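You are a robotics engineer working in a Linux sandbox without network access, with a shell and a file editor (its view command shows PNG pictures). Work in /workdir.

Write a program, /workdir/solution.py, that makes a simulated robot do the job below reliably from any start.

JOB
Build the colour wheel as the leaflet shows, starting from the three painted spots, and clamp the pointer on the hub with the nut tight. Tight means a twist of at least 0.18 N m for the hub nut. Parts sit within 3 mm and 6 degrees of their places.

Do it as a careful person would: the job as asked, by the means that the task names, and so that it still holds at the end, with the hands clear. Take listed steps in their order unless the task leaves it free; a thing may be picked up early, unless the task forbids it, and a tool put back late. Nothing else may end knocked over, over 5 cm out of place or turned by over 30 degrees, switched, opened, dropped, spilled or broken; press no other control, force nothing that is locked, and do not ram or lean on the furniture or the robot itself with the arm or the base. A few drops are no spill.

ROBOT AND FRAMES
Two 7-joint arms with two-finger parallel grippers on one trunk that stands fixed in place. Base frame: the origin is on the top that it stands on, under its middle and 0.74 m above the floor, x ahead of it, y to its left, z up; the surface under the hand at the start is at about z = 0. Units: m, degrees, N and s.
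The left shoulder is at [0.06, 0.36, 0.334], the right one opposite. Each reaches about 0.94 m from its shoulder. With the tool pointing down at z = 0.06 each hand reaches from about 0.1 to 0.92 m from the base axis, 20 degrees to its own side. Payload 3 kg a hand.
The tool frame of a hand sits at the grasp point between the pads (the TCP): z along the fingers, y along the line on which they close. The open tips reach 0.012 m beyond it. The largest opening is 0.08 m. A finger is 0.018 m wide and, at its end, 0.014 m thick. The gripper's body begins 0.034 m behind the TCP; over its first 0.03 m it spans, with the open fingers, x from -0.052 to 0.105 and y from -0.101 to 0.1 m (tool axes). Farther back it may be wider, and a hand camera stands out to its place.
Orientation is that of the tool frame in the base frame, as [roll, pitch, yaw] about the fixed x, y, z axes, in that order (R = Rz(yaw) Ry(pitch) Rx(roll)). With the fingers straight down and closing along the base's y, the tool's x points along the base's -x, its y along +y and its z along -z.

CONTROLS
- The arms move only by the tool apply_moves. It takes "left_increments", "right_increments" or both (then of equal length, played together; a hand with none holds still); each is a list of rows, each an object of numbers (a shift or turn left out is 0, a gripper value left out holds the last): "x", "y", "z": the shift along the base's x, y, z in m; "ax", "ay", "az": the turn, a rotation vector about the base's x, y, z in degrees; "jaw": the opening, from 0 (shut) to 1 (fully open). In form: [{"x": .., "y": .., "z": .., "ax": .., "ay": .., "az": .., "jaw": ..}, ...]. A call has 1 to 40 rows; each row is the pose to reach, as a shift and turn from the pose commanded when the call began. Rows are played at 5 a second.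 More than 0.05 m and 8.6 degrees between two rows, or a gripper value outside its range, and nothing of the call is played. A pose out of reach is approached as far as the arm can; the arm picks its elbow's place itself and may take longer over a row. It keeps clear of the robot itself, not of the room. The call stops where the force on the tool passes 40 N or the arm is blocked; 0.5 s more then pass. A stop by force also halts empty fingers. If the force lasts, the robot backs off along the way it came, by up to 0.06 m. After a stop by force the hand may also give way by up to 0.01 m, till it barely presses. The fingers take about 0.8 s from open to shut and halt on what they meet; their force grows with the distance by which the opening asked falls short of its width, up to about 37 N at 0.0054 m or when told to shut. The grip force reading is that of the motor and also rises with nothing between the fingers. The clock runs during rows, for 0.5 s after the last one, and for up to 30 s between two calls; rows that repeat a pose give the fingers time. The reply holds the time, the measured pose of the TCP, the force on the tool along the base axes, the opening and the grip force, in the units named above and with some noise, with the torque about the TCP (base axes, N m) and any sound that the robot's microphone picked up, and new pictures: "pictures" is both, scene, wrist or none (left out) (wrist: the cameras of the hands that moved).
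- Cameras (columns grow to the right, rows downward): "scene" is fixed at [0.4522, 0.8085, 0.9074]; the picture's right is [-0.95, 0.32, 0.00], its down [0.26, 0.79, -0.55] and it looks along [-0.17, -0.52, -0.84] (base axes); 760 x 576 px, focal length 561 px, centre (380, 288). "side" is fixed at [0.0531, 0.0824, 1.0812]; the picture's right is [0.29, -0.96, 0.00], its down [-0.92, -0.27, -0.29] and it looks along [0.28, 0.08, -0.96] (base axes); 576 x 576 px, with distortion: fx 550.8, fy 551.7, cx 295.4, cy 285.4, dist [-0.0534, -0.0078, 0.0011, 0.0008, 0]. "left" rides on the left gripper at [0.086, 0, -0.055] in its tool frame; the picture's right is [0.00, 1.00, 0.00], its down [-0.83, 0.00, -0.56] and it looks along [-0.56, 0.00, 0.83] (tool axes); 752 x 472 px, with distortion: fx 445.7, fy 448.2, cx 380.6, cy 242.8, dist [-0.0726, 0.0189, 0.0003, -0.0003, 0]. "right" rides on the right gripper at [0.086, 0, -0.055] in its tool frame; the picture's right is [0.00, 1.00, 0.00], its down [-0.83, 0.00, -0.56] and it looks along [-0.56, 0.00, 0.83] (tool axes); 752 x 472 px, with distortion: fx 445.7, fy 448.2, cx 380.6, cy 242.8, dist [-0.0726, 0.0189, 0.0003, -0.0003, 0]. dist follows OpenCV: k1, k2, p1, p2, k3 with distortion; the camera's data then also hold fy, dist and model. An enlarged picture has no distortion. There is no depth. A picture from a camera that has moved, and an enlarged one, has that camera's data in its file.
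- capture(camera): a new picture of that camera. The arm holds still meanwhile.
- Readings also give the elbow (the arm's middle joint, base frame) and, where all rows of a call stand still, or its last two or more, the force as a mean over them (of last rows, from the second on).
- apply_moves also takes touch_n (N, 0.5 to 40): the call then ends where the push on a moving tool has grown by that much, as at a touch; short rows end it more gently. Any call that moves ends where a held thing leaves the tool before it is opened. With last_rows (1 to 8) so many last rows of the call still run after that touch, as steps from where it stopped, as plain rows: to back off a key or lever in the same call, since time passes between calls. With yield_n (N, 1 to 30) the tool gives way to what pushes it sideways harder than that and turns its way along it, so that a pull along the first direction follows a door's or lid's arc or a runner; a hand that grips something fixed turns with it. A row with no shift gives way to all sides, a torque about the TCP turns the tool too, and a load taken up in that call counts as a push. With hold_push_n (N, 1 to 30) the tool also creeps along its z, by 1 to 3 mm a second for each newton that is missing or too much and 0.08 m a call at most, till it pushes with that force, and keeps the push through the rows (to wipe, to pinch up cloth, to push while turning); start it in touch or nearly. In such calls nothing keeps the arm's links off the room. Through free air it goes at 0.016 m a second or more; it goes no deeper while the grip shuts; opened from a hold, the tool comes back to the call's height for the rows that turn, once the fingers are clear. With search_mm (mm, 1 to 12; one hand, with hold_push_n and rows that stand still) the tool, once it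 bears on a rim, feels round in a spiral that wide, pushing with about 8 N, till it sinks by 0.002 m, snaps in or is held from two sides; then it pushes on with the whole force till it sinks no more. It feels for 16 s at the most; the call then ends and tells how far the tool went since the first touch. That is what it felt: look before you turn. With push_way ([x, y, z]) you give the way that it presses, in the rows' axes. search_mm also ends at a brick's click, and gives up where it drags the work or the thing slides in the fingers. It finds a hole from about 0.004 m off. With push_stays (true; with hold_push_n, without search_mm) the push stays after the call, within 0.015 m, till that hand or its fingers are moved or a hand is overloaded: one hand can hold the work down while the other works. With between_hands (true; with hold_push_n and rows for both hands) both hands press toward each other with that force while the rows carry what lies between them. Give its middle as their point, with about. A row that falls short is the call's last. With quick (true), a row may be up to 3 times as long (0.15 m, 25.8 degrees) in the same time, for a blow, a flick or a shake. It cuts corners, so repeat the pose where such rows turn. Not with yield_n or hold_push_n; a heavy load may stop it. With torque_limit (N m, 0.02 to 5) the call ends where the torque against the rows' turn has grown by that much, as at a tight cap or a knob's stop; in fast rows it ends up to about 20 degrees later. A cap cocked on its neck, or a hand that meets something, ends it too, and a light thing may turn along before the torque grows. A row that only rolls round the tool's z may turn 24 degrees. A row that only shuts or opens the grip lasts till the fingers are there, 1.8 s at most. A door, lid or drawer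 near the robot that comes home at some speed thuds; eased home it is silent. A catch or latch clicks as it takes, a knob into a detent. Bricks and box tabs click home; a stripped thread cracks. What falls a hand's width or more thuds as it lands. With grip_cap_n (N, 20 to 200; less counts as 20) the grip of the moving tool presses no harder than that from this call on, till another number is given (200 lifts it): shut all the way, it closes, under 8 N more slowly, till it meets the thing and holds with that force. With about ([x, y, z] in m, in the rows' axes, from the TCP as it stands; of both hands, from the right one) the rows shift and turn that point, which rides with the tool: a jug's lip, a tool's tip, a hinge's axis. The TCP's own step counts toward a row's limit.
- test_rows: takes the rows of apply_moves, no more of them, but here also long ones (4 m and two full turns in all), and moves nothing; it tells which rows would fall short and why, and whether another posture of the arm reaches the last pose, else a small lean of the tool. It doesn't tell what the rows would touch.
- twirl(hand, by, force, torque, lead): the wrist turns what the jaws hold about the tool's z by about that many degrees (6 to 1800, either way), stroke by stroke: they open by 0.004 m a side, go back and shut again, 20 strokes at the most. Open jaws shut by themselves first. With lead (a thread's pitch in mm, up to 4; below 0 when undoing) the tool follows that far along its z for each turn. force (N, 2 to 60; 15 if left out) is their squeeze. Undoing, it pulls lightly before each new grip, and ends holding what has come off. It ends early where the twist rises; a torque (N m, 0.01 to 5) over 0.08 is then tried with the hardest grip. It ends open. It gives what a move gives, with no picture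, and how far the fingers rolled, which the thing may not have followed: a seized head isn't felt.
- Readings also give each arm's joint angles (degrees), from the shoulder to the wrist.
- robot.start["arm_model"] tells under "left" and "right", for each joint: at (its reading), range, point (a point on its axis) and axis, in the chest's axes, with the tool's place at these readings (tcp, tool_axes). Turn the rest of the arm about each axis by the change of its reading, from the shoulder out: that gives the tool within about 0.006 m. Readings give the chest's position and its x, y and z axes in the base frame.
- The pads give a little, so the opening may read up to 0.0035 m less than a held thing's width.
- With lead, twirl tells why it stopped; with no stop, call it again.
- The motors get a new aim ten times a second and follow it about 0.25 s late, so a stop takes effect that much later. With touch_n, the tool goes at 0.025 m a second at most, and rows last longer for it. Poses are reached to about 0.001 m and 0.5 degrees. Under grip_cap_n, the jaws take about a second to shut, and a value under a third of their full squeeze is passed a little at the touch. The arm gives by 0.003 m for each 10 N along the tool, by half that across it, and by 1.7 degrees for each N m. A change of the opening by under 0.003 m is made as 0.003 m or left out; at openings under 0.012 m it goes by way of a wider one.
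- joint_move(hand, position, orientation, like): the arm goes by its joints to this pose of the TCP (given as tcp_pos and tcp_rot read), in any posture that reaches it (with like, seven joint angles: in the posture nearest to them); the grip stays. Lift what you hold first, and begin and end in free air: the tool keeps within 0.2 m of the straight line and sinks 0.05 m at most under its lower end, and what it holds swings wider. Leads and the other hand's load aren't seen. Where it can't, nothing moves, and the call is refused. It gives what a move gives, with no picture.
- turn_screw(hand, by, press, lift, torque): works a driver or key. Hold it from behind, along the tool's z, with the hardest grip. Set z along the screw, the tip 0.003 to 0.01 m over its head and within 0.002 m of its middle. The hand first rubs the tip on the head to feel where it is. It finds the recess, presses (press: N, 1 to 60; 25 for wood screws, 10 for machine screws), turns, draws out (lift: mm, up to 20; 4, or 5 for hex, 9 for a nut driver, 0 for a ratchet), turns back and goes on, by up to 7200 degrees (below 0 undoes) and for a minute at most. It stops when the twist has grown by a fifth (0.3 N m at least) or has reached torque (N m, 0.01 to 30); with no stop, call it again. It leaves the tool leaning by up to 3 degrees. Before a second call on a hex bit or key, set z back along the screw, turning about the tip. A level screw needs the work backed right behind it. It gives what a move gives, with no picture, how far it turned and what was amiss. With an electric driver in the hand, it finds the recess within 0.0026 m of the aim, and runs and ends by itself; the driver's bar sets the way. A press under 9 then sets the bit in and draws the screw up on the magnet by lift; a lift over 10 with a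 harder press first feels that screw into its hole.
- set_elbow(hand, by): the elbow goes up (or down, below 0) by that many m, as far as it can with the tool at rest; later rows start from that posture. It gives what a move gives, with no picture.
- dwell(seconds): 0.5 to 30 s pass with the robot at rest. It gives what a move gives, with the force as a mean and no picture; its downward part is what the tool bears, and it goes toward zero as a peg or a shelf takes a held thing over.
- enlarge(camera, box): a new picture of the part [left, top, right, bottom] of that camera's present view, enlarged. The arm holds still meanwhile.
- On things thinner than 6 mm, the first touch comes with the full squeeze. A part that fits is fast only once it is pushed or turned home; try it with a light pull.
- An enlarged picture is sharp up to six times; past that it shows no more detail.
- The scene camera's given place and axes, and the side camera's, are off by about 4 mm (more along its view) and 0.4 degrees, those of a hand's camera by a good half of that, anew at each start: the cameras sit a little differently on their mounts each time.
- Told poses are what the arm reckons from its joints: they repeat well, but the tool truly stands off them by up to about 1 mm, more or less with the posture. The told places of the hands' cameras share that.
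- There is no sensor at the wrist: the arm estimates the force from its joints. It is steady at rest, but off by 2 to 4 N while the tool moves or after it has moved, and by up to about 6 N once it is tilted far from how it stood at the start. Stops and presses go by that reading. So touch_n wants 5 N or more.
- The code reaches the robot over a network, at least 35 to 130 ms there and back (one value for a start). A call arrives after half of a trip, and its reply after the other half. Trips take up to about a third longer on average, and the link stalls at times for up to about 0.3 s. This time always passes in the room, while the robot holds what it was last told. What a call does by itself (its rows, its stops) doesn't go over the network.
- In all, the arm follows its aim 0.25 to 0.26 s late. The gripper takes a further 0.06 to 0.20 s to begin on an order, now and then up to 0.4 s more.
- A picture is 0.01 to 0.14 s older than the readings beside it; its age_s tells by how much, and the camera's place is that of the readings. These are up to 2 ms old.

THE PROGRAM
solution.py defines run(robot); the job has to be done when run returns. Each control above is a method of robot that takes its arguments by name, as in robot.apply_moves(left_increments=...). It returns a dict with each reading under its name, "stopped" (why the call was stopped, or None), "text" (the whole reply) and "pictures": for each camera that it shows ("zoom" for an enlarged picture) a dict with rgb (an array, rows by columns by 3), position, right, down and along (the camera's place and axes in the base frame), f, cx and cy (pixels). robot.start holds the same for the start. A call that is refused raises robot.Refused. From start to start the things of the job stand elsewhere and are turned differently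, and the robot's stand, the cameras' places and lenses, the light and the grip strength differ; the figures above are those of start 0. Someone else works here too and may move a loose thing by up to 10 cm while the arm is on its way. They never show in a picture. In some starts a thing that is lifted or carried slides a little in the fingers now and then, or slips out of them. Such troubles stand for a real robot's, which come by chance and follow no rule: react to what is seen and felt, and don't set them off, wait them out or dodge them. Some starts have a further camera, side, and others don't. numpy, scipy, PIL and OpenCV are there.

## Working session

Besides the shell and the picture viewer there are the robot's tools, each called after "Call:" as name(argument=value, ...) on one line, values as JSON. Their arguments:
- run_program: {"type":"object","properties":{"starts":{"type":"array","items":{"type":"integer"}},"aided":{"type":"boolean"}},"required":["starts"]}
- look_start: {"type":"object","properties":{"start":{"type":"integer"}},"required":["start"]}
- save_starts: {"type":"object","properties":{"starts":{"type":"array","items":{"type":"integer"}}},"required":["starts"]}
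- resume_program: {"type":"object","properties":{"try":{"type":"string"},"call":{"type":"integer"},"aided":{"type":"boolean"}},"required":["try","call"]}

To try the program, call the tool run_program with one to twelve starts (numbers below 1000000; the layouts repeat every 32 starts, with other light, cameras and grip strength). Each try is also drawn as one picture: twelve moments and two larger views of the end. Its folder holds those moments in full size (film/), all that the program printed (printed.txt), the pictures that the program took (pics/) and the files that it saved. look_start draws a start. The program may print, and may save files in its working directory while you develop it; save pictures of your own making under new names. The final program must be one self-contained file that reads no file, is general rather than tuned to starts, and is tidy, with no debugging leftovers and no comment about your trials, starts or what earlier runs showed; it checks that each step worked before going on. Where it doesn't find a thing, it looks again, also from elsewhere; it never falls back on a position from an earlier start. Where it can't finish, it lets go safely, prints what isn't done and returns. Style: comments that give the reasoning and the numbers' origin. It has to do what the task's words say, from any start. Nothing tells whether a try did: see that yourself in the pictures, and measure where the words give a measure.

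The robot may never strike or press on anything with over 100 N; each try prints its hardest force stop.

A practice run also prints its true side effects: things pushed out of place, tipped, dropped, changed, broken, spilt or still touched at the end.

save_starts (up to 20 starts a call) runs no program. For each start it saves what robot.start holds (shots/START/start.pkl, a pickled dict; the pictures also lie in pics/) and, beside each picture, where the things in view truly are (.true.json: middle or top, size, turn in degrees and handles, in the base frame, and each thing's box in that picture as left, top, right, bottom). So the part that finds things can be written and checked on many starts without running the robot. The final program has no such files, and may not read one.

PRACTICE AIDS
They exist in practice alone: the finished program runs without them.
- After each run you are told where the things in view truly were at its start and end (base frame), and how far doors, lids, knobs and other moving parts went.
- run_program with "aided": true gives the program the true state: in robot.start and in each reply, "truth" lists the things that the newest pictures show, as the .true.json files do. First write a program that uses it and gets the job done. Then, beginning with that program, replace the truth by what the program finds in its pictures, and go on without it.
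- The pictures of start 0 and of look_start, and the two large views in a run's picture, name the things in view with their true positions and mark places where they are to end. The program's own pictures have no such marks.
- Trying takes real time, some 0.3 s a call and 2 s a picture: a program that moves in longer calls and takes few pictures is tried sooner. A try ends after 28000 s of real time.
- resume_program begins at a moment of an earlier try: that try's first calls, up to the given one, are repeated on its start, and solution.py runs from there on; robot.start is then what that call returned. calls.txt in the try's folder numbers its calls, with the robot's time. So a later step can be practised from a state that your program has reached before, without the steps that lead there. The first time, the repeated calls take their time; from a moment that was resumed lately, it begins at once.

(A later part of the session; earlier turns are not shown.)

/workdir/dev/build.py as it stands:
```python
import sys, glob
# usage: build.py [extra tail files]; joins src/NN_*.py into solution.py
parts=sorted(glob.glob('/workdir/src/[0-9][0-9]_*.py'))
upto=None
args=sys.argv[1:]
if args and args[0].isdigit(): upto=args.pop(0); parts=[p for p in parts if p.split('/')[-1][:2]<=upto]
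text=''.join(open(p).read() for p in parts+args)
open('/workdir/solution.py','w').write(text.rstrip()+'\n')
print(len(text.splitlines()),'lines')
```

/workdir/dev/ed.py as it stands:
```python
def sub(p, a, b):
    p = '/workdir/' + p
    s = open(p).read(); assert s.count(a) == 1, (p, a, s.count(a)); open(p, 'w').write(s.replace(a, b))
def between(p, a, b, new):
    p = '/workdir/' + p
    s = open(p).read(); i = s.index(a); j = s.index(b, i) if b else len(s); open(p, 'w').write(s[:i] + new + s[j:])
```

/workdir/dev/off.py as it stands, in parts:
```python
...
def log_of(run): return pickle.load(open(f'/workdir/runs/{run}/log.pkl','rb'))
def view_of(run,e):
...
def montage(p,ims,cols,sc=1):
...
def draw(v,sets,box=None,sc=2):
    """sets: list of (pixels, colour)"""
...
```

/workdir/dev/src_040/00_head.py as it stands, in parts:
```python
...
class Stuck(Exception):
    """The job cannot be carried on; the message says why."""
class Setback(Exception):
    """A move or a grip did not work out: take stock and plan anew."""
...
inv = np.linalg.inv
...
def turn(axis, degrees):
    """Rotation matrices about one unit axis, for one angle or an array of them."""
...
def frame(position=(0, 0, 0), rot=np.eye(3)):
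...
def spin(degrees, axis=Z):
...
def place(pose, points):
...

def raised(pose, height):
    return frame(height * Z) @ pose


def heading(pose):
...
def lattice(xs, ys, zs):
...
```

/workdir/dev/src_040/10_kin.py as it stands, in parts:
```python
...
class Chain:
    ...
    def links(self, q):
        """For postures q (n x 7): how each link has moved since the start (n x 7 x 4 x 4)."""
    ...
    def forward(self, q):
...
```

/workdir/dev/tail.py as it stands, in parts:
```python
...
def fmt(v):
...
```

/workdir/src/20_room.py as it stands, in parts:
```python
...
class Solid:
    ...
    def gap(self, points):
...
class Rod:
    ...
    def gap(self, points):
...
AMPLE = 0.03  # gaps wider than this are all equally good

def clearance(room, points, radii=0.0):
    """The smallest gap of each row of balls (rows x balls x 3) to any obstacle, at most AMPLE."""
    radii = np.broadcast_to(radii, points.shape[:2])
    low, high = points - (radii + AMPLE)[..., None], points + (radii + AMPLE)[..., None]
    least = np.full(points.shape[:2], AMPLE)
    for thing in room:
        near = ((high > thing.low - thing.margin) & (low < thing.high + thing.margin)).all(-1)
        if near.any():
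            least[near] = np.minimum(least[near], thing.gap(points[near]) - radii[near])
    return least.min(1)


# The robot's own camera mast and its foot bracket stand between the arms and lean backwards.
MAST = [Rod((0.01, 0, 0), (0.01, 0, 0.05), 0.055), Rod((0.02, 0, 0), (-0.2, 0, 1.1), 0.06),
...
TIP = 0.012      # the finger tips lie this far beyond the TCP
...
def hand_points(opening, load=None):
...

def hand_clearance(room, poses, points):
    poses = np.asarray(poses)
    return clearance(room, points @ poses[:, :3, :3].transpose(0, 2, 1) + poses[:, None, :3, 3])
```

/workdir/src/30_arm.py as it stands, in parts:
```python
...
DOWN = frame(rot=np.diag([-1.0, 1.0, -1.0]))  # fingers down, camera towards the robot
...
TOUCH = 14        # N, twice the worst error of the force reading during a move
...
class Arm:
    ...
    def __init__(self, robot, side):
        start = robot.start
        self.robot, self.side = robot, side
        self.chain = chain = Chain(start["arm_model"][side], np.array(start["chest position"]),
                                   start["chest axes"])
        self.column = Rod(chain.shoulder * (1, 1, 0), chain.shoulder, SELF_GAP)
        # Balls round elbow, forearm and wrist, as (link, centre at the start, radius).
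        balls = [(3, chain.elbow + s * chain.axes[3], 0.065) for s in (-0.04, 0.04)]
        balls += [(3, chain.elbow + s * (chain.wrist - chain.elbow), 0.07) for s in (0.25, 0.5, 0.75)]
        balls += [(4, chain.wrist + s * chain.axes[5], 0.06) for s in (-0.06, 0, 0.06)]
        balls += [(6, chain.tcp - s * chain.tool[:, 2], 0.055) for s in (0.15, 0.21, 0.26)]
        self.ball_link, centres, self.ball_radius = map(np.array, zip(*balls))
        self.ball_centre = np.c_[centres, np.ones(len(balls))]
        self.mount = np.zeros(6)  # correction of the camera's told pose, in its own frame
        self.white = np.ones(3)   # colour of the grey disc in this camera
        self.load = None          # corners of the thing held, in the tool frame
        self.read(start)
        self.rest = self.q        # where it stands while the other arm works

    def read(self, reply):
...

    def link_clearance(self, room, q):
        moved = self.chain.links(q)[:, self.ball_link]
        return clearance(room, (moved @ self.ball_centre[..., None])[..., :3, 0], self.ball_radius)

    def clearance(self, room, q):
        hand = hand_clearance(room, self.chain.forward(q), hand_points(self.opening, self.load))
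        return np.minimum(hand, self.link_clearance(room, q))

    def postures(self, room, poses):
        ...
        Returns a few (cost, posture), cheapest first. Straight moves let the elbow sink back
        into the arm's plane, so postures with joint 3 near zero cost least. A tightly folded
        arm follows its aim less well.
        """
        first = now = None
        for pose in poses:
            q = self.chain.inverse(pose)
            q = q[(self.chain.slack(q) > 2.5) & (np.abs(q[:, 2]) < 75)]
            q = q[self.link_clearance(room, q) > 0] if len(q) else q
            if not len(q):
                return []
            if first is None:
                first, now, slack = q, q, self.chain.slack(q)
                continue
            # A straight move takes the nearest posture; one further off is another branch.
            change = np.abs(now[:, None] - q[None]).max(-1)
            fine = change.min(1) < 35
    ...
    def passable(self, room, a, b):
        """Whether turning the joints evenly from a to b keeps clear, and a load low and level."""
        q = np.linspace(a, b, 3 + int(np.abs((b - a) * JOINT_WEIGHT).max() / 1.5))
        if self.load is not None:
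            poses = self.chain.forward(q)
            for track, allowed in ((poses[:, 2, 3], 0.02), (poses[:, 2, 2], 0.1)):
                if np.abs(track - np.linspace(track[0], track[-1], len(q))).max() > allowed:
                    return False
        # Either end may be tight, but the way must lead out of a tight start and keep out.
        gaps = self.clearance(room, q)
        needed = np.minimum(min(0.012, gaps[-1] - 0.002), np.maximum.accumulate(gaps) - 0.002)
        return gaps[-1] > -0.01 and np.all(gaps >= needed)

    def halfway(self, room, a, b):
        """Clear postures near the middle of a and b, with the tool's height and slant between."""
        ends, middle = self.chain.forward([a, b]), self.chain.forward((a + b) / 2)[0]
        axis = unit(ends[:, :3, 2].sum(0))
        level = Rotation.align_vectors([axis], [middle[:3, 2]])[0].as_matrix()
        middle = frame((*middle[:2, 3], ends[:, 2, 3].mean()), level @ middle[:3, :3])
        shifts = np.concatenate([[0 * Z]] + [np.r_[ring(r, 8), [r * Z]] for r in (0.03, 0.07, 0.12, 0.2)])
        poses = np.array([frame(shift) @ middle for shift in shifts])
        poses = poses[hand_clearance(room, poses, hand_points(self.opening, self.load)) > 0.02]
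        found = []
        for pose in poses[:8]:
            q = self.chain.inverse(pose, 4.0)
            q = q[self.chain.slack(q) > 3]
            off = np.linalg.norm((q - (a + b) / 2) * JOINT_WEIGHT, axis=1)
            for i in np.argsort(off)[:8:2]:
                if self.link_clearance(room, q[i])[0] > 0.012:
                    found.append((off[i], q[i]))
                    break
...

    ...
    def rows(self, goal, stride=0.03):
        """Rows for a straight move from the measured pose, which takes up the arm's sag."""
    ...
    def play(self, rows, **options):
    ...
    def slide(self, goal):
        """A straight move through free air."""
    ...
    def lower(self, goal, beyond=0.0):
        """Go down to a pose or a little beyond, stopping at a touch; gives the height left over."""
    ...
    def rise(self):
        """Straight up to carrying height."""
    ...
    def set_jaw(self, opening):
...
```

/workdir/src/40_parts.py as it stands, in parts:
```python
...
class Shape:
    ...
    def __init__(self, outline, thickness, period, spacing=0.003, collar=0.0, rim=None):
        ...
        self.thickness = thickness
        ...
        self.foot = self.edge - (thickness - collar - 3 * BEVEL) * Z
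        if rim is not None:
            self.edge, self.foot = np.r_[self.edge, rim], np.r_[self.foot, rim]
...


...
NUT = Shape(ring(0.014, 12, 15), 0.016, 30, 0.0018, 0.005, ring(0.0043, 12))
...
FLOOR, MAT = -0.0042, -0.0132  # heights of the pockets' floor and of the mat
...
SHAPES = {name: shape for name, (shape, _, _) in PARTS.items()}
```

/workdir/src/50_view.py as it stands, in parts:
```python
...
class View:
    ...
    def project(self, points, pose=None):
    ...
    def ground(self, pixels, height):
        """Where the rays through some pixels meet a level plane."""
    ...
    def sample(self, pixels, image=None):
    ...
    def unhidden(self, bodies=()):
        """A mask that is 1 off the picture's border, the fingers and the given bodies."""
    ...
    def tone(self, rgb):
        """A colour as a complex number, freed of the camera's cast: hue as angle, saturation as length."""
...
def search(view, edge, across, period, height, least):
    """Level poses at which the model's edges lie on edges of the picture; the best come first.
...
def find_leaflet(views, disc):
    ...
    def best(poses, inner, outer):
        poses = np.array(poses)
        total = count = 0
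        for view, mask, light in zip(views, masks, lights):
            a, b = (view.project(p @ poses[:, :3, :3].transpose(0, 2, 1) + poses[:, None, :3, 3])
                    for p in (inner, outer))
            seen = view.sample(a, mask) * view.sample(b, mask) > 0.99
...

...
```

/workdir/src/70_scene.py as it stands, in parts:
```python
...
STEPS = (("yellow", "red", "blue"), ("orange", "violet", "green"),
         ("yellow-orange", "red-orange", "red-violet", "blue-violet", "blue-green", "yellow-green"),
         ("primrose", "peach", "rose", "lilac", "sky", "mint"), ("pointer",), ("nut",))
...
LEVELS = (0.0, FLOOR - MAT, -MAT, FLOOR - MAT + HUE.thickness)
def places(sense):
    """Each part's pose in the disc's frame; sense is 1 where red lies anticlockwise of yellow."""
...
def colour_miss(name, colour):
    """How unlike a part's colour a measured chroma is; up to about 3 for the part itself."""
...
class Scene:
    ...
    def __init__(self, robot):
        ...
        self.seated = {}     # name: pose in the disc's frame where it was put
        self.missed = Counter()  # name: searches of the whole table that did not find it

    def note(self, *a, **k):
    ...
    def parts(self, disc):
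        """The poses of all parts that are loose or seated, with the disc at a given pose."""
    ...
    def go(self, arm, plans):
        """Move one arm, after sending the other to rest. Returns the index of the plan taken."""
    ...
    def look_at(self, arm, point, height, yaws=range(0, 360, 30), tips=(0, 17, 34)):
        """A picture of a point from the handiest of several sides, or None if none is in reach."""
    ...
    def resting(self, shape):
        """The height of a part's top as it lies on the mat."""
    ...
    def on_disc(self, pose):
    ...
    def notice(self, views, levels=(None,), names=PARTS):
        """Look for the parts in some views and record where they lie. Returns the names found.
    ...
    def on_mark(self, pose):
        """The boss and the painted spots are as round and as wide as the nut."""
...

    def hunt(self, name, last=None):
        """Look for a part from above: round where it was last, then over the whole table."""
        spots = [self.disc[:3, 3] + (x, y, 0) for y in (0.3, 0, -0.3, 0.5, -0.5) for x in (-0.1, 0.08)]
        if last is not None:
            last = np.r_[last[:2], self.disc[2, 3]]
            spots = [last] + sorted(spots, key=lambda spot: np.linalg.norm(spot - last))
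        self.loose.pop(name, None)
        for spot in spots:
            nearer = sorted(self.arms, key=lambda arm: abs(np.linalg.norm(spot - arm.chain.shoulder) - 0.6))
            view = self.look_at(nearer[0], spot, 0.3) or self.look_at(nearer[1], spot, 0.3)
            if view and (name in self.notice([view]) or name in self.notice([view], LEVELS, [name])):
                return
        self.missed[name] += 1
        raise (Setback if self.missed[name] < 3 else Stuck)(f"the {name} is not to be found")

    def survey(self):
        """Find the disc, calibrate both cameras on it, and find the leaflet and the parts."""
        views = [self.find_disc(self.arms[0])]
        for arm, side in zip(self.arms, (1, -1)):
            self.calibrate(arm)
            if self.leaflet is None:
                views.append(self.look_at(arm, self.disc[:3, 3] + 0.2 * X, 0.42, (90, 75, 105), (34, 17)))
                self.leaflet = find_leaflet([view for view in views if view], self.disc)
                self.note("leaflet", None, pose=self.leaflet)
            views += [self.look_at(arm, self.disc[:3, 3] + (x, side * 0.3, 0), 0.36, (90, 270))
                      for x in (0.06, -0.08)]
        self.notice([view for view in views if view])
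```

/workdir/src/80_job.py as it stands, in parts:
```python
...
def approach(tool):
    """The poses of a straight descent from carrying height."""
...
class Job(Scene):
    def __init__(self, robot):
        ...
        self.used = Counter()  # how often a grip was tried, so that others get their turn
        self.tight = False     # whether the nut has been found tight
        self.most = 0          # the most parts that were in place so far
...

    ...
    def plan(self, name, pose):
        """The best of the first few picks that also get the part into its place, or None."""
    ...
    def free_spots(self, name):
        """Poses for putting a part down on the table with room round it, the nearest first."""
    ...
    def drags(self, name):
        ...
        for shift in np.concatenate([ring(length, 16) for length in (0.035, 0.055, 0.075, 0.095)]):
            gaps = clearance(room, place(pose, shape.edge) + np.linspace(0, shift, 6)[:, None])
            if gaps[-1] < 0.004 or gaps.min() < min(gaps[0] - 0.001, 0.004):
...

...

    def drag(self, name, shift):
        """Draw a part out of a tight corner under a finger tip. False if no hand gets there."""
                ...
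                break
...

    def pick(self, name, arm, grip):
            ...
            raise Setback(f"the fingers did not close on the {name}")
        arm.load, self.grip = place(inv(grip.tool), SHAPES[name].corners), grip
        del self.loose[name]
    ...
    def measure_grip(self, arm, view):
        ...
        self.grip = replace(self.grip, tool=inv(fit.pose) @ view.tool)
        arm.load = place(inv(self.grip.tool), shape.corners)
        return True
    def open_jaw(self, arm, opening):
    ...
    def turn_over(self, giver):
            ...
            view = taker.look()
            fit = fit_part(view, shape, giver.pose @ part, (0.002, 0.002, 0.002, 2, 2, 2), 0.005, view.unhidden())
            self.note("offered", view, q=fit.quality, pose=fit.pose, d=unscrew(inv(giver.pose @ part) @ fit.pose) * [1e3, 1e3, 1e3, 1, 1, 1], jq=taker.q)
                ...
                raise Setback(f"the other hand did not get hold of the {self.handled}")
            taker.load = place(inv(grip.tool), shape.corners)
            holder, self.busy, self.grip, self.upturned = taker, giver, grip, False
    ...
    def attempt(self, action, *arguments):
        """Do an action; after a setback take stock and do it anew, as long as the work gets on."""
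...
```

```bash
cd /workdir && cat > dev/e1.py <<'E'
exec(open('dev/ed.py').read())
sub('src/00_head.py','''def raised(pose, height):''','''def place_at_each(poses, points):
    poses = np.asarray(poses)
    return points @ poses[:, :3, :3].transpose(0, 2, 1) + poses[:, None, :3, 3]


def raised(pose, height):''')
P='src/20_room.py'
s=open(P).read()
a=s.index('def clearance(room'); b=s.index('# The robot\'s own camera mast')
s=s[:a]+'''def gaps_to(room, points, radii=0.0):
    """For each obstacle, its smallest gap to each row of balls (rows x balls x 3), at most AMPLE."""
    radii = np.broadcast_to(radii, points.shape[:2])
    low, high = points - (radii + AMPLE)[..., None], points + (radii + AMPLE)[..., None]
    gaps = np.full((len(room), len(points)), AMPLE)
    for least, thing in zip(gaps, room):
        near = ((high > thing.low - thing.margin) & (low < thing.high + thing.margin)).all(-1)
        if near.any():
            np.minimum.at(least, np.nonzero(near)[0], thing.gap(points[near]) - radii[near])
    return gaps


'''+s[b:]
a=s.index('def hand_clearance(')
s=s[:a]+'''def hand_clearance(room, poses, points):
    return gaps_to(room, place_at_each(poses, points)).min(0)


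'''
open(P,'w').write(s)
P='src/30_arm.py'
sub(P,'''    def link_clearance(self, room, q):
        moved = self.chain.links(q)[:, self.ball_link]
        return clearance(room, (moved @ self.ball_centre[..., None])[..., :3, 0], self.ball_radius)

    def clearance(self, room, q):
        hand = hand_clearance(room, self.chain.forward(q), hand_points(self.opening, self.load))
        return np.minimum(hand, self.link_clearance(room, q))
''','''    def link_gaps(self, room, q):
        moved = self.chain.links(q)[:, self.ball_link]
        return gaps_to(room, (moved @ self.ball_centre[..., None])[..., :3, 0], self.ball_radius)
''')
sub(P,'q[self.link_clearance(room, q) > 0]','q[self.link_gaps(room, q).min(0) > 0]')
sub(P,'self.link_clearance(room, q[i])[0] > 0.012','self.link_gaps(room, q[i]).min() > 0.012')
sub(P,'''        if self.load is not None:
            poses = self.chain.forward(q)
''','''        poses = self.chain.forward(q)
        if self.load is not None:
''')
sub(P,'''        # Either end may be tight, but the way must lead out of a tight start and keep out.
        gaps = self.clearance(room, q)
        needed = np.minimum(min(0.012, gaps[-1] - 0.002), np.maximum.accumulate(gaps) - 0.002)
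        return gaps[-1] > -0.01 and np.all(gaps >= needed)
''','''        hand = place_at_each(poses, hand_points(self.opening, self.load))
        gaps = np.minimum(gaps_to(room, hand), self.link_gaps(room, q))
        # The ends may be tight, but in between the way must not close in on anything and leave it again.
        before, after = np.maximum.accumulate(gaps, 1), np.maximum.accumulate(gaps[:, ::-1], 1)[:, ::-1]
        return gaps[:, -1].min() > -0.01 and np.all(gaps >= np.minimum(np.minimum(before, after) - 0.002, 0.012))
''')
sub(P,'# corners of the thing held, in the tool frame','# points on the thing held, in the tool frame')
P='src/40_parts.py'
sub(P,'''        if rim is not None:''','''        self.body = np.r_[self.corners, self.edge[::3] - thickness * Z]  # too dense for the stud to slip through
        if rim is not None:''')
P='src/50_view.py'
sub(P,'''        poses = np.array(poses)
        total = count = 0''','''        poses, total, count = np.array(poses), 0, 0''')
sub(P,'''            a, b = (view.project(p @ poses[:, :3, :3].transpose(0, 2, 1) + poses[:, None, :3, 3])
                    for p in (inner, outer))''','''            a, b = (view.project(place_at_each(poses, points)) for points in (inner, outer))''')
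P='src/80_job.py'
sub(P,'gaps = clearance(room, place(pose, shape.edge) + np.linspace(0, shift, 6)[:, None])','gaps = gaps_to(room, place(pose, shape.edge) + np.linspace(0, shift, 6)[:, None]).min(0)')
sub(P,'place(inv(grip.tool), SHAPES[name].corners), grip','place(inv(grip.tool), SHAPES[name].body), grip')
sub(P,'place(inv(self.grip.tool), shape.corners)','place(inv(self.grip.tool), shape.body)')
sub(P,'place(inv(grip.tool), shape.corners)','place(inv(grip.tool), shape.body)')
sub(P,'(0.002, 0.002, 0.002, 2, 2, 2), 0.005','(0.002, 0.002, 0.002, 1, 1, 0.5), 0.005')
E
python3 dev/e1.py; grep -n "clearance" src/*.py | grep -v hand_clearance; cat > dev/t27.py <<'E'
exec(open('dev/off.py').read())
run,name,tags=sys.argv[1].split(':'); ims=[]
edge=lattice(np.linspace(-0.012,0.012,9),(-0.006,0.006),[0]); across=np.sign(edge)*Y
for e in log_of(run):
    if e['tag'] not in tags.split(','): continue
    job,v=view_of(run,e); sets=[]; u=v.unhidden()
    for h in (0.03,):
      for k,g in enumerate(search(v,edge,across,180,h,0.3)[:200]):
        pts=place(g,edge*(1,0.4,1)); tone=v.tone(np.median(v.sample(v.project(pts)[:,None]),(0,1))); m=colour_miss(name,tone)
        if m<3.5: print(e['tag'],h,k,fmt(g),'%.1f'%m); sets.append((v.project(place(g,edge)),(255,0,255)))
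    ims.append(draw(v,sets,None,1))
montage('dev/o.png',ims,2,0.9)
E
python3 dev/t27.py 042_start0:primrose:337,339,342,364
```

```text
337 0.03 17 (465.4,118.8,30.0 h55.4 s0.0) 1.8
337 0.03 18 (472.9,132.3,30.0 h55.4 s0.0) 2.6
337 0.03 27 (501.4,-79.2,30.0 h55.4 s0.0) 3.1
337 0.03 28 (486.4,-76.2,30.0 h55.4 s0.0) 0.5
337 0.03 38 (514.9,-55.2,30.0 h69.2 s0.0) 3.2
337 0.03 48 (496.9,-59.7,30.0 h55.4 s0.0) 0.5
337 0.03 55 (514.9,-155.7,30.0 h55.4 s0.0) 3.4
337 0.03 66 (507.4,183.3,30.0 h96.9 s0.0) 3.4
337 0.03 76 (489.4,1.8,30.0 h55.4 s0.0) 2.9
337 0.03 80 (514.9,12.3,30.0 h83.1 s0.0) 2.7
337 0.03 83 (513.4,-1.2,30.0 h83.1 s0.0) 3.0
337 0.03 88 (448.9,-218.7,30.0 h0.0 s0.0) 3.2
337 0.03 89 (442.9,-218.7,30.0 h0.0 s0.0) 3.3
337 0.03 94 (480.4,28.8,30.0 h166.2 s0.0) 3.3
337 0.03 98 (487.9,-218.7,30.0 h0.0 s0.0) 3.2
337 0.03 99 (481.9,-218.7,30.0 h0.0 s0.0) 3.2
337 0.03 101 (349.9,43.8,30.0 h166.2 s0.0) 3.5
337 0.03 105 (472.9,-218.7,30.0 h0.0 s0.0) 3.3
337 0.03 109 (475.9,-67.2,30.0 h55.4 s0.0) 3.3
337 0.03 113 (511.9,-191.7,30.0 h83.1 s0.0) 3.3
337 0.03 116 (511.9,-185.7,30.0 h96.9 s0.0) 3.3
337 0.03 124 (436.9,12.3,30.0 h110.8 s0.0) 3.1
337 0.03 125 (481.9,-58.2,30.0 h55.4 s0.0) 3.1
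337 0.03 131 (487.9,-49.2,30.0 h55.4 s0.0) 2.8
337 0.03 133 (487.9,-121.2,30.0 h41.5 s0.0) 3.5
337 0.03 153 (396.4,-122.7,30.0 h152.3 s0.0) 3.4
337 0.03 155 (394.9,-68.7,30.0 h27.7 s0.0) 3.4
339 0.03 11 (463.1,115.1,30.0 h55.4 s0.0) 1.4
339 0.03 14 (512.6,-60.4,30.0 h69.2 s0.0) 3.3
339 0.03 15 (499.1,-82.9,30.0 h55.4 s0.0) 3.1
339 0.03 21 (488.6,-73.9,30.0 h55.4 s0.0) 0.5
339 0.03 28 (494.6,-64.9,30.0 h55.4 s0.0) 0.5
339 0.03 32 (497.6,-58.9,30.0 h55.4 s0.0) 0.5
339 0.03 37 (362.6,41.6,30.0 h0.0 s0.0) 3.4
339 0.03 40 (434.6,8.6,30.0 h110.8 s0.0) 3.1
339 0.03 44 (511.1,-84.4,30.0 h69.2 s0.0) 3.3
339 0.03 48 (442.1,-222.4,30.0 h0.0 s0.0) 3.4
339 0.03 53 (335.6,43.1,30.0 h166.2 s0.0) 3.3
339 0.03 60 (487.1,-49.9,30.0 h55.4 s0.0) 3.0
339 0.03 61 (511.1,5.6,30.0 h83.1 s0.0) 3.1
339 0.03 63 (479.6,-222.4,30.0 h0.0 s0.0) 3.4
339 0.03 64 (418.1,-222.4,30.0 h0.0 s0.0) 3.3
339 0.03 70 (509.6,-6.4,30.0 h83.1 s0.0) 3.2
339 0.03 72 (311.6,49.1,30.0 h152.3 s0.0) 3.1
339 0.03 74 (473.6,-69.4,30.0 h55.4 s0.0) 3.3
339 0.03 83 (508.1,-96.4,30.0 h83.1 s0.0) 3.1
339 0.03 84 (508.1,-202.9,30.0 h83.1 s0.0) 3.4
339 0.03 85 (508.1,-187.9,30.0 h96.9 s0.0) 3.4
339 0.03 105 (493.1,-100.9,30.0 h13.8 s0.0) 3.5
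339 0.03 113 (392.6,-123.4,30.0 h152.3 s0.0) 3.3
339 0.03 116 (377.6,-96.4,30.0 h83.1 s0.0) 3.4
339 0.03 119 (490.1,-9.4,30.0 h41.5 s0.0) 2.8
342 0.03 27 (471.3,-92.2,30.0 h13.8 s0.0) 1.8
342 0.03 29 (495.3,-75.7,30.0 h41.5 s0.0) 0.4
342 0.03 44 (472.8,-75.7,30.0 h41.5 s0.0) 1.6
342 0.03 50 (457.8,27.8,30.0 h166.2 s0.0) 3.3
342 0.03 52 (451.8,29.3,30.0 h166.2 s0.0) 3.1
342 0.03 53 (486.3,-60.7,30.0 h55.4 s0.0) 1.5
342 0.03 55 (504.3,-54.7,30.0 h96.9 s0.0) 0.6
342 0.03 69 (201.3,-83.2,30.0 h83.1 s0.0) 3.4
342 0.03 73 (201.3,-122.2,30.0 h83.1 s0.0) 3.5
342 0.03 78 (459.3,-72.7,30.0 h55.4 s0.0) 3.4
342 0.03 82 (201.3,-93.7,30.0 h96.9 s0.0) 3.3
342 0.03 114 (466.8,-48.7,30.0 h69.2 s0.0) 3.3
364 0.03 13 (336.1,396.6,30.0 h83.1 s0.0) 1.2
364 0.03 26 (337.6,380.1,30.0 h83.1 s0.0) 2.7
364 0.03 58 (313.6,368.1,30.0 h152.3 s0.0) 1.8
364 0.03 126 (501.1,39.6,30.0 h83.1 s0.0) 3.3
364 0.03 130 (501.1,74.1,30.0 h96.9 s0.0) 3.3
364 0.03 149 (499.6,23.1,30.0 h96.9 s0.0) 3.1
364 0.03 155 (429.1,21.6,30.0 h110.8 s0.0) 3.2
364 0.03 165 (501.1,96.6,30.0 h83.1 s0.0) 3.1
364 0.03 166 (499.6,89.1,30.0 h83.1 s0.0) 3.2
364 0.03 170 (559.6,65.1,30.0 h166.2 s0.0) 1.8
364 0.03 175 (501.1,116.1,30.0 h96.9 s0.0) 3.1
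364 0.03 177 (501.1,108.6,30.0 h83.1 s0.0) 3.1
364 0.03 180 (501.1,155.1,30.0 h96.9 s0.0) 3.1
364 0.03 185 (501.1,146.1,30.0 h83.1 s0.0) 3.2
364 0.03 193 (490.6,-48.9,30.0 h41.5 s0.0) 1.0
```

View /workdir/dev/o.png

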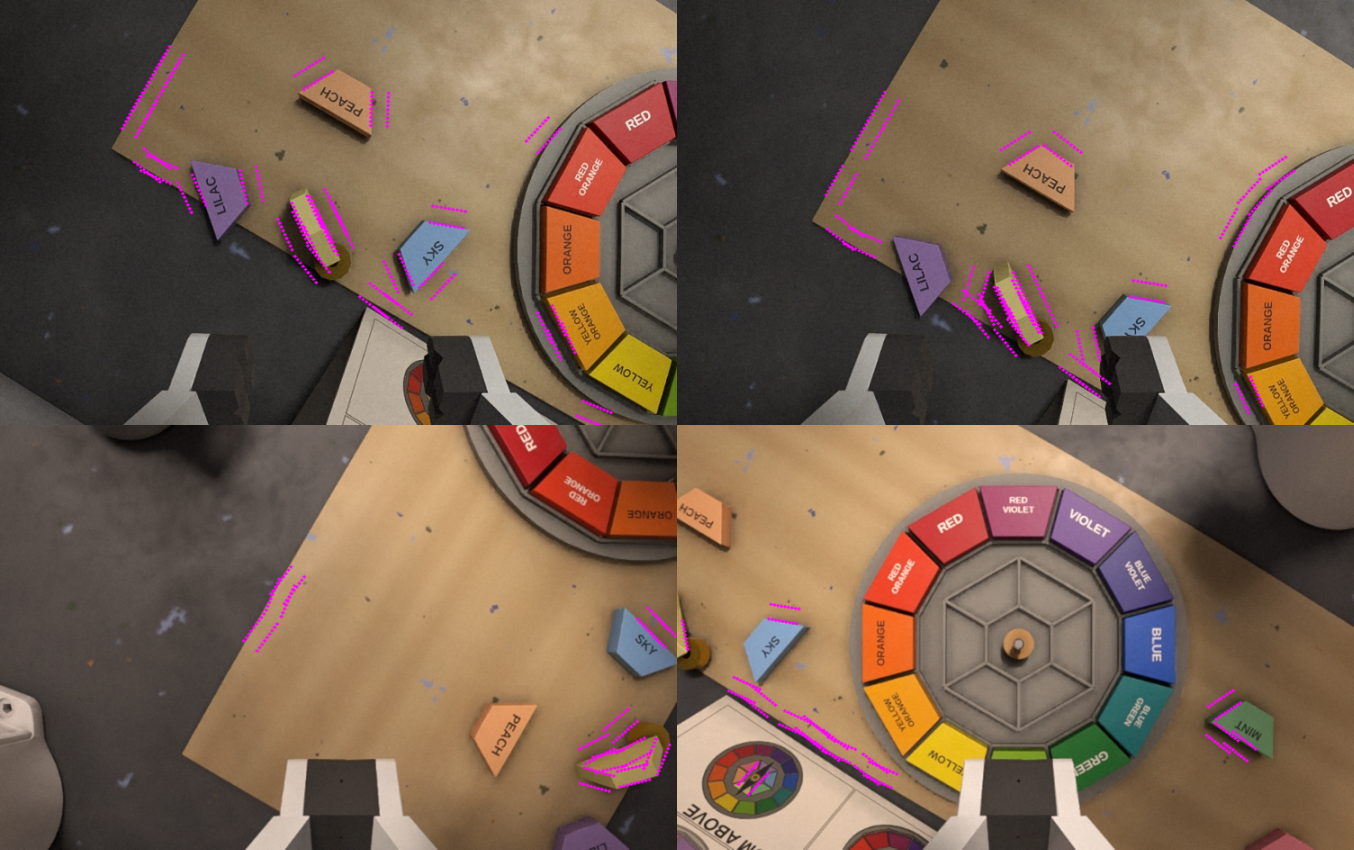

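```bash
cd /workdir && cat > dev/e1.py <<'E'
exec(open('dev/ed.py').read())
P='src/70_scene.py'
s=open(P).read()
a=s.index('    def hunt(self, name, last=None):'); b=s.index('    def survey(self):')
s=s[:a]+'''    def patches(self, view, name):
        """Patches of a part's colour that no other part accounts for, as (miss, pose with x along it)."""
        others = [place(pose, SHAPES[other].corners) for other, pose in self.parts(self.disc).items()]
        miss = colour_miss(name, view.tone(cv2.blur(view.rgb, (5, 5))))
        labels, count = ndimage.label(ndimage.binary_opening((miss < 2) * view.unhidden(others), iterations=2))
        for label in range(1, count + 1):
            height = self.resting(SHAPES[name]) + 0.015  # about that of a part on edge
            points = view.ground(np.argwhere(labels == label)[:, ::-1], height)
            spreads, axes = np.linalg.eigh(np.cov(points[:, :2].T))
            pose = frame(points.mean(0)) @ spin(np.degrees(np.arctan2(axes[1, 1], axes[0, 1])))
            width, length = np.sqrt(12 * spreads)  # of a rectangle with these spreads
            if 0.018 < length < 0.085 and 0.006 < width < 0.06 and not self.on_mark(pose):
                yield miss[labels == label].mean(), pose

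'''+s[b:]
open(P,'w').write(s)
sub(P,'''        self.missed = Counter()  # name: searches of the whole table that did not find it
''','')
P='src/80_job.py'
sub(P,'''        self.tight = False ''','''        self.missed = Counter()  # how often the whole table was searched for a part in vain
        self.tight = False ''')
sub(P,'''    def drag(self, name, shift):''','''    def hunt(self, name, last=None):
        """Look for a part from above: round where it was last, then over the whole table."""
        spots = [self.disc[:3, 3] + (x, y, 0) for y in (0.3, 0, -0.3, 0.5, -0.5) for x in (-0.1, 0.08)]
        if last is not None:
            last = np.r_[last[:2], self.disc[2, 3]]
            spots = [last] + sorted(spots, key=lambda spot: np.linalg.norm(spot - last))
        self.loose.pop(name, None)
        views = []
        for spot in spots:
            nearer = sorted(self.arms, key=lambda arm: abs(np.linalg.norm(spot - arm.chain.shoulder) - 0.6))
            if view := self.look_at(nearer[0], spot, 0.3) or self.look_at(nearer[1], spot, 0.3):
                views.append(view)
                if name in self.notice([view]) or name in self.notice([view], LEVELS, [name]):
                    return
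        self.missed[name] += 1
        if self.missed[name] > 3:
            raise Stuck(f"the {name} is not to be found")
        # Its outline shows nowhere, so it may have come down on edge. A patch seen from afar counts less.
        patches = [(miss + 10 * np.linalg.norm((pose - view.pose)[:2, 3]), pose)
                   for view in views for miss, pose in self.patches(view, name)]
        any(self.topple(pose) for _, pose in sorted(patches, key=lambda patch: patch[0]))
        self.handled = name
        raise Setback(f"the {name} is not to be found")

    def topple(self, patch):
        """Sweep the shut fingers across a patch, just over flat parts. False if no hand gets there."""
        floor = self.disc[2, 3] + (FLOOR if self.on_disc(patch) else MAT)
        middle = frame((*patch[:2, 3], floor + NUT.thickness + 0.003 + TIP)) @ spin(heading(patch))
        sweeps = [[middle @ frame(side * y * Y) @ spin(yaw) @ DOWN for y in np.linspace(-0.035, 0.02, 8)]
                  for side in (1, -1) for yaw in range(0, 360, 30)]
        for arm in sorted(self.arms, key=lambda arm: arm is not self.busy):
            room = self.room(arm)
            plans = [(0, approach(line[0]) + line[-1:]) for line in sweeps
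                     if hand_clearance(room, line, hand_points(0)).min() > 0.002]
            if (taken := self.go(arm, plans) if plans else None) is not None:
                _, start, end = plans[taken][1]
                self.note("topple", None, patch=patch, start=start, end=end)
                arm.set_jaw(0)
                arm.lower(start)
                arm.play(arm.rows(end, 0.004), touch_n=TOUCH)
                arm.rise()
                return True
        return False

    def drag(self, name, shift):''')
E
python3 dev/e1.py; cat > dev/t27.py <<'E'
exec(open('dev/off.py').read())
ims=[]
for a in sys.argv[1:]:
  run,name,lo,hi=a.split(':'); R=[]
  for e in log_of(run):
    if not int(lo)<=int(e['tag'])<=int(hi): continue
    job,v=view_of(run,e); job.loose.pop(name,None)
    for m,p in job.patches(v,name): R.append((m+10*np.linalg.norm((p-v.pose)[:2,3]),m,e['tag'],fmt(p)))
  print(a,len(R)); [print('  %.2f %.2f'%r[:2],*r[2:]) for r in sorted(R)[:6]]
E
python3 dev/t27.py 042_start0:primrose:337:362 042_start31:nut:613:646 042_start31:nut:650:677
```

```text
042_start0:primrose:337:362 6
  0.82 0.58 337 (487.6,-73.4,32.0 h54.5 s0.0)
  1.22 0.68 339 (485.0,-77.4,32.0 h50.7 s0.0)
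  3.29 1.28 345 (477.0,-101.0,32.0 h49.4 s0.0)
  3.40 1.13 342 (481.1,-77.6,32.0 h-152.7 s0.0)
  3.57 1.39 348 (584.3,357.9,32.0 h55.6 s0.0)
  3.83 1.45 356 (584.3,314.0,32.0 h88.5 s0.0)
042_start31:nut:613:646 3
  1.43 1.17 617 (282.9,290.3,35.5 h-151.4 s0.0)
  3.81 1.56 613 (584.5,277.4,35.7 h59.0 s0.0)
  4.00 1.61 632 (562.8,386.4,35.5 h103.4 s0.0)
042_start31:nut:650:677 1
  1.34 1.07 664 (282.8,289.9,35.6 h-152.1 s0.0)
```

```bash
cd /workdir && cat > dev/x6.py <<'E'
import random
RNG = random.Random(os.urandom(8))
def go_on(self):
    hues = [n for s in STEPS[1:3] for n in s if self.plan(n, self.loose[n])][:2]
    tints = [n for n in STEPS[3] if self.plan(n, self.loose[n])][:2]
    left = Counter({n: 1 for n in hues + tints}); left['nut'] = 3
    _advance = Job.advance
    def advance(self, names):
        arm = self.busy
        if arm and arm.load is not None and left[self.handled] > 0 and not self.upturned:
            left[self.handled] -= 1; self.idle = 0
            spots = [p[:3, 3] for p in self.free_spots(self.handled)[::8][:12]]
            plans = [(0, [frame((*s[:2], 0.075)) @ spin(yaw) @ spin(RNG.choice([-90, -80]), Y) @ spin(0)]) for s in spots for yaw in range(0, 360, 45)]
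            plans = [(0, [frame(p[0][:3, 3]) @ frame(rot=p[0][:3, :3] if p[0][2, 2] <= 0 else p[0][:3, :3] @ turn(Y, -18))]) for _, p in plans]
            room = self.room(arm); plans = [p for p in plans if hand_clearance(room, p[1], hand_points(0.05))[0] > 0.004]
            if self.go(arm, plans) is not None:
                arm.play([{'z': -0.012}], touch_n=10)
                note(None, 'DROP', name=self.handled, at=arm.pose)
                self.open_jaw(arm, arm.opening + 0.012); arm.slide(raised(arm.pose, 0.06)); self.upturned = False
                raise Setback('forced')
        return _advance(self, names)
    Job.advance = advance
    steps = [[n] for n in hues + tints] + [['pointer'], ['nut']]
    Job.tighten = lambda self: setattr(self, 'tight', True)
    for count in range(1, len(steps) + 1):
        try:
            while self.attempt(self.work_on, steps[count - 1:count]): pass
        except Stuck as e:
            note(None, 'STUCK', why=str(e)); self.idle = 0; self.seated.setdefault(steps[count - 1][0], self.places[steps[count - 1][0]])
Job.go_on = go_on
Job.inspect = lambda self, names: None
E
python3 dev/build.py dev/tail.py dev/x6.py
```

```text
2117 lines
```

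Call:
run_program(starts=[13,20,0,29], aided=true)

```text
start 13: the program ran to its end; ended at 898 s after 384 calls; force stops 0; side effects: none; picture: runs/045_start13/film.png
truly, at the start (base frame, m): colour wheel disc middle [0.355, 0.2, 0.028], turned -90.0 degrees; primrose tint tile middle [0.207, -0.237, 0.011], turned 33.0 degrees; peach tint tile middle [0.418, -0.162, 0.011], turned -152.0 degrees; rose tint tile middle [0.395, 0.497, 0.011], turned -90.0 degrees; lilac tint tile middle [0.178, -0.106, 0.009], turned -95.0 degrees; sky tint tile middle [0.315, -0.005, 0.011], turned -90.0 degrees; mint tint tile middle [0.184, 0.596, 0.009], turned 89.0 degrees; yellow hue tile middle [0.235, 0.405, 0.011], turned -90.0 degrees; yellow orange hue tile middle [0.5, 0.609, 0.011], turned 168.0 degrees; orange hue tile middle [0.306, -0.12, 0.011], turned 4.0 degrees; red orange hue tile middle [0.315, 0.589, 0.011], turned -90.0 degrees; red hue tile middle [0.395, -0.005, 0.011], turned -90.0 degrees; red violet hue tile middle [0.395, 0.405, 0.011], turned -90.0 degrees; violet hue tile middle [0.501, -0.133, 0.011], turned 175.0 degrees; blue violet hue tile middle [0.235, 0.497, 0.011], turned -90.0 degrees; blue hue tile middle [0.377, -0.248, 0.009], turned 1.0 degrees
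truly, at the end (base frame, m): colour wheel disc middle [0.355, 0.2, 0.028], turned -90.0 degrees; peach tint tile middle [0.377, 0.161, 0.02], turned -150.0 degrees; rose tint tile middle [0.395, 0.497, 0.011], turned -90.0 degrees; sky tint tile middle [0.316, -0.001, 0.011], turned -90.0 degrees; mint tint tile middle [0.184, 0.596, 0.009], turned 89.0 degrees; yellow hue tile middle [0.235, 0.405, 0.011], turned -90.0 degrees; yellow orange hue tile middle [0.5, 0.609, 0.011], turned 168.0 degrees; orange hue tile middle [0.408, 0.107, 0.02], turned -150.0 degrees; red orange hue tile middle [0.315, 0.589, 0.011], turned -90.0 degrees; red hue tile middle [0.395, -0.005, 0.011], turned -90.0 degrees; red violet hue tile middle [0.395, 0.405, 0.011], turned -90.0 degrees; violet hue tile middle [0.248, 0.2, 0.02], turned 90.0 degrees; blue violet hue tile middle [0.235, 0.497, 0.011], turned -90.0 degrees; blue hue tile middle [0.377, -0.248, 0.009], turned 1.0 degrees; blue green hue tile middle [0.408, 0.602, 0.011], turned 128.0 degrees; green hue tile middle [0.221, -0.021, 0.011], turned -19.0 degrees
real 878 cpu 246 pictures 108 seated 6 tight False grip 27.5

start 20: the program ran to its end; ended at 706 s after 354 calls; force stops 0; side effects: none; picture: runs/045_start20/film.png
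truly, at the start (base frame, m): colour wheel disc middle [0.305, 0.3, 0.028], turned -90.0 degrees; primrose tint tile middle [0.265, -0.089, 0.011], turned -90.0 degrees; peach tint tile middle [0.362, 0.072, 0.011], turned 154.0 degrees; rose tint tile middle [0.363, 0.573, 0.011], turned 19.0 degrees; lilac tint tile middle [0.142, 0.024, 0.011], turned -122.0 degrees; sky tint tile middle [0.367, -0.137, 0.011], turned 64.0 degrees; mint tint tile middle [0.281, 0.502, 0.011], turned -152.0 degrees; yellow hue tile middle [0.167, 0.499, 0.011], turned -62.0 degrees; yellow orange hue tile middle [0.265, 0.597, 0.011], turned -90.0 degrees; orange hue tile middle [0.248, 0.03, 0.011], turned -41.0 degrees; red orange hue tile middle [0.265, 0.689, 0.011], turned -90.0 degrees; red hue tile middle [0.464, -0.053, 0.011], turned -51.0 degrees; red violet hue tile middle [0.178, 0.695, 0.011], turned 13.0 degrees; violet hue tile middle [0.351, -0.022, 0.011], turned -114.0 degrees; blue violet hue tile middle [0.338, 0.681, 0.011], turned 75.0 degrees; blue hue tile middle [0.169, -0.109, 0.011], turned -117.0 degrees
truly, at the end (base frame, m): colour wheel disc middle [0.305, 0.3, 0.028], turned -90.0 degrees; primrose tint tile middle [0.35, 0.301, 0.02], turned -90.0 degrees; peach tint tile middle [0.327, 0.262, 0.02], turned -150.0 degrees; rose tint tile middle [0.363, 0.573, 0.011], turned 19.0 degrees; lilac tint tile middle [0.142, 0.024, 0.011], turned -122.0 degrees; sky tint tile middle [0.367, -0.137, 0.011], turned 64.0 degrees; mint tint tile middle [0.281, 0.502, 0.011], turned -152.0 degrees; yellow hue tile middle [0.167, 0.499, 0.011], turned -62.0 degrees; yellow orange hue tile middle [0.265, 0.597, 0.011], turned -90.0 degrees; orange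 hue tile middle [0.358, 0.208, 0.02], turned -150.0 degrees; red orange hue tile middle [0.265, 0.689, 0.011], turned -90.0 degrees; red hue tile middle [0.464, -0.053, 0.011], turned -51.0 degrees; red violet hue tile middle [0.178, 0.695, 0.011], turned 13.0 degrees; violet hue tile middle [0.351, -0.022, 0.011], turned -114.0 degrees; blue violet hue tile middle [0.338, 0.681, 0.011], turned 75.0 degrees; blue hue tile middle [0.169, -0.109, 0.011], turned -117.0 degrees
real 689 cpu 161 pictures 82 seated 6 tight True grip 26.7

start 0: the program ran to its end; ended at 869 s after 386 calls; force stops 0; side effects: none; picture: runs/045_start0/film.png
truly, at the start (base frame, m): colour wheel disc middle [0.355, 0.2, 0.028], turned -90.0 degrees; primrose tint tile middle [0.423, -0.235, 0.011], turned -173.0 degrees; peach tint tile middle [0.395, -0.097, 0.011], turned -90.0 degrees; rose tint tile middle [0.395, 0.497, 0.011], turned -90.0 degrees; lilac tint tile middle [0.504, -0.14, 0.011], turned -131.0 degrees; sky tint tile middle [0.462, 0.014, 0.011], turned -12.0 degrees; mint tint tile middle [0.315, 0.405, 0.011], turned -90.0 degrees; yellow hue tile middle [0.247, 0.394, 0.011], turned 87.0 degrees; yellow orange hue tile middle [0.315, 0.497, 0.011], turned -90.0 degrees; orange hue tile middle [0.315, -0.097, 0.011], turned -90.0 degrees; red orange hue tile middle [0.315, 0.589, 0.011], turned -90.0 degrees; red hue tile middle [0.378, -0.016, 0.011], turned -92.0 degrees; red violet hue tile middle [0.395, 0.405, 0.011], turned -90.0 degrees; violet hue tile middle [0.422, -0.165, 0.011], turned -2.0 degrees; blue violet hue tile middle [0.235, 0.497, 0.011], turned -90.0 degrees; blue hue tile middle [0.208, -0.161, 0.011],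 turned -134.0 degrees
truly, at the end (base frame, m): colour wheel disc middle [0.354, 0.201, 0.028], turned -90.0 degrees; primrose tint tile middle [0.399, 0.201, 0.02], turned -90.0 degrees; peach tint tile middle [0.377, 0.162, 0.02], turned -150.0 degrees; rose tint tile middle [0.395, 0.497, 0.011], turned -90.0 degrees; lilac tint tile middle [0.504, -0.14, 0.011], turned -131.0 degrees; sky tint tile middle [0.462, 0.014, 0.011], turned -12.0 degrees; mint tint tile middle [0.315, 0.405, 0.011], turned -90.0 degrees; yellow hue tile middle [0.247, 0.394, 0.011], turned 87.0 degrees; yellow orange hue tile middle [0.315, 0.497, 0.011], turned -90.0 degrees; orange hue tile middle [0.408, 0.108, 0.02], turned -150.0 degrees; red orange hue tile middle [0.315, 0.589, 0.011], turned -90.0 degrees; red hue tile middle [0.378, -0.016, 0.011], turned -92.0 degrees; red violet hue tile middle [0.395, 0.405, 0.011], turned -90.0 degrees; violet hue tile middle [0.248, 0.201, 0.02], turned 90.0 degrees; blue violet hue tile middle [0.235, 0.497, 0.011], turned -90.0 degrees; blue hue tile middle [0.208, -0.161, 0.011], turned -134.0 degrees
real 888 cpu 238 pictures 97 seated 6 tight True grip 37.7

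start 29: the program ran to its end; ended at 1019 s after 454 calls; force stops 0; side effects: none; picture: runs/045_start29/film.png
truly, at the start (base frame, m): colour wheel disc middle [0.355, 0.2, 0.028], turned -90.0 degrees; primrose tint tile middle [0.294, -0.231, 0.011], turned -106.0 degrees; peach tint tile middle [0.432, -0.11, 0.011], turned -85.0 degrees; rose tint tile middle [0.395, 0.615, 0.011], turned 121.0 degrees; lilac tint tile middle [0.327, -0.084, 0.011], turned -93.0 degrees; sky tint tile middle [0.371, -0.218, 0.011], turned 53.0 degrees; mint tint tile middle [0.238, 0.407, 0.011], turned -165.0 degrees; yellow hue tile middle [0.18, 0.481, 0.01], turned -144.0 degrees; yellow orange hue tile middle [0.271, 0.484, 0.011], turned -8.0 degrees; orange hue tile middle [0.525, -0.174, 0.01], turned -148.0 degrees; red orange hue tile middle [0.315, 0.589, 0.011], turned -90.0 degrees; red hue tile middle [0.411, 0.001, 0.011], turned 23.0 degrees; red violet hue tile middle [0.395, 0.405, 0.011], turned -90.0 degrees; violet hue tile middle [0.256, -0.083, 0.011], turned -154.0 degrees; blue violet hue tile middle [0.374, 0.502, 0.011], turned -94.0 degrees; blue hue tile middle [0.209, -0.223, 0.011], turned 22.0 degrees
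truly, at the end (base frame, m): colour wheel disc middle [0.354, 0.2, 0.028], turned -90.0 degrees; primrose tint tile middle [0.399, 0.201, 0.02], turned -90.0 degrees; peach tint tile middle [0.377, 0.162, 0.02], turned -150.0 degrees; rose tint tile middle [0.395, 0.615, 0.011], turned 121.0 degrees; lilac tint tile middle [0.327, -0.084, 0.011], turned -93.0 degrees; sky tint tile middle [0.371, -0.218, 0.011], turned 53.0 degrees; mint tint tile middle [0.238, 0.407, 0.011], turned -165.0 degrees; yellow hue tile middle [0.18, 0.481, 0.009], turned -144.0 degrees; yellow orange hue tile middle [0.271, 0.484, 0.011], turned -8.0 degrees; orange hue tile middle [0.409, 0.108, 0.02], turned -150.0 degrees; red orange hue tile middle [0.315, 0.589, 0.011], turned -90.0 degrees; red hue tile middle [0.411, 0.002, 0.011], turned 23.0 degrees; red violet hue tile middle [0.395, 0.405, 0.011], turned -90.0 degrees; violet hue tile middle [0.247, 0.2, 0.02], turned 90.0 degrees; blue violet hue tile middle [0.374, 0.502, 0.011], turned -94.0 degrees; blue hue tile middle [0.209, -0.223, 0.011], turned 22.0 degrees
real 986 cpu 258 pictures 106 seated 6 tight True grip 37.6
```

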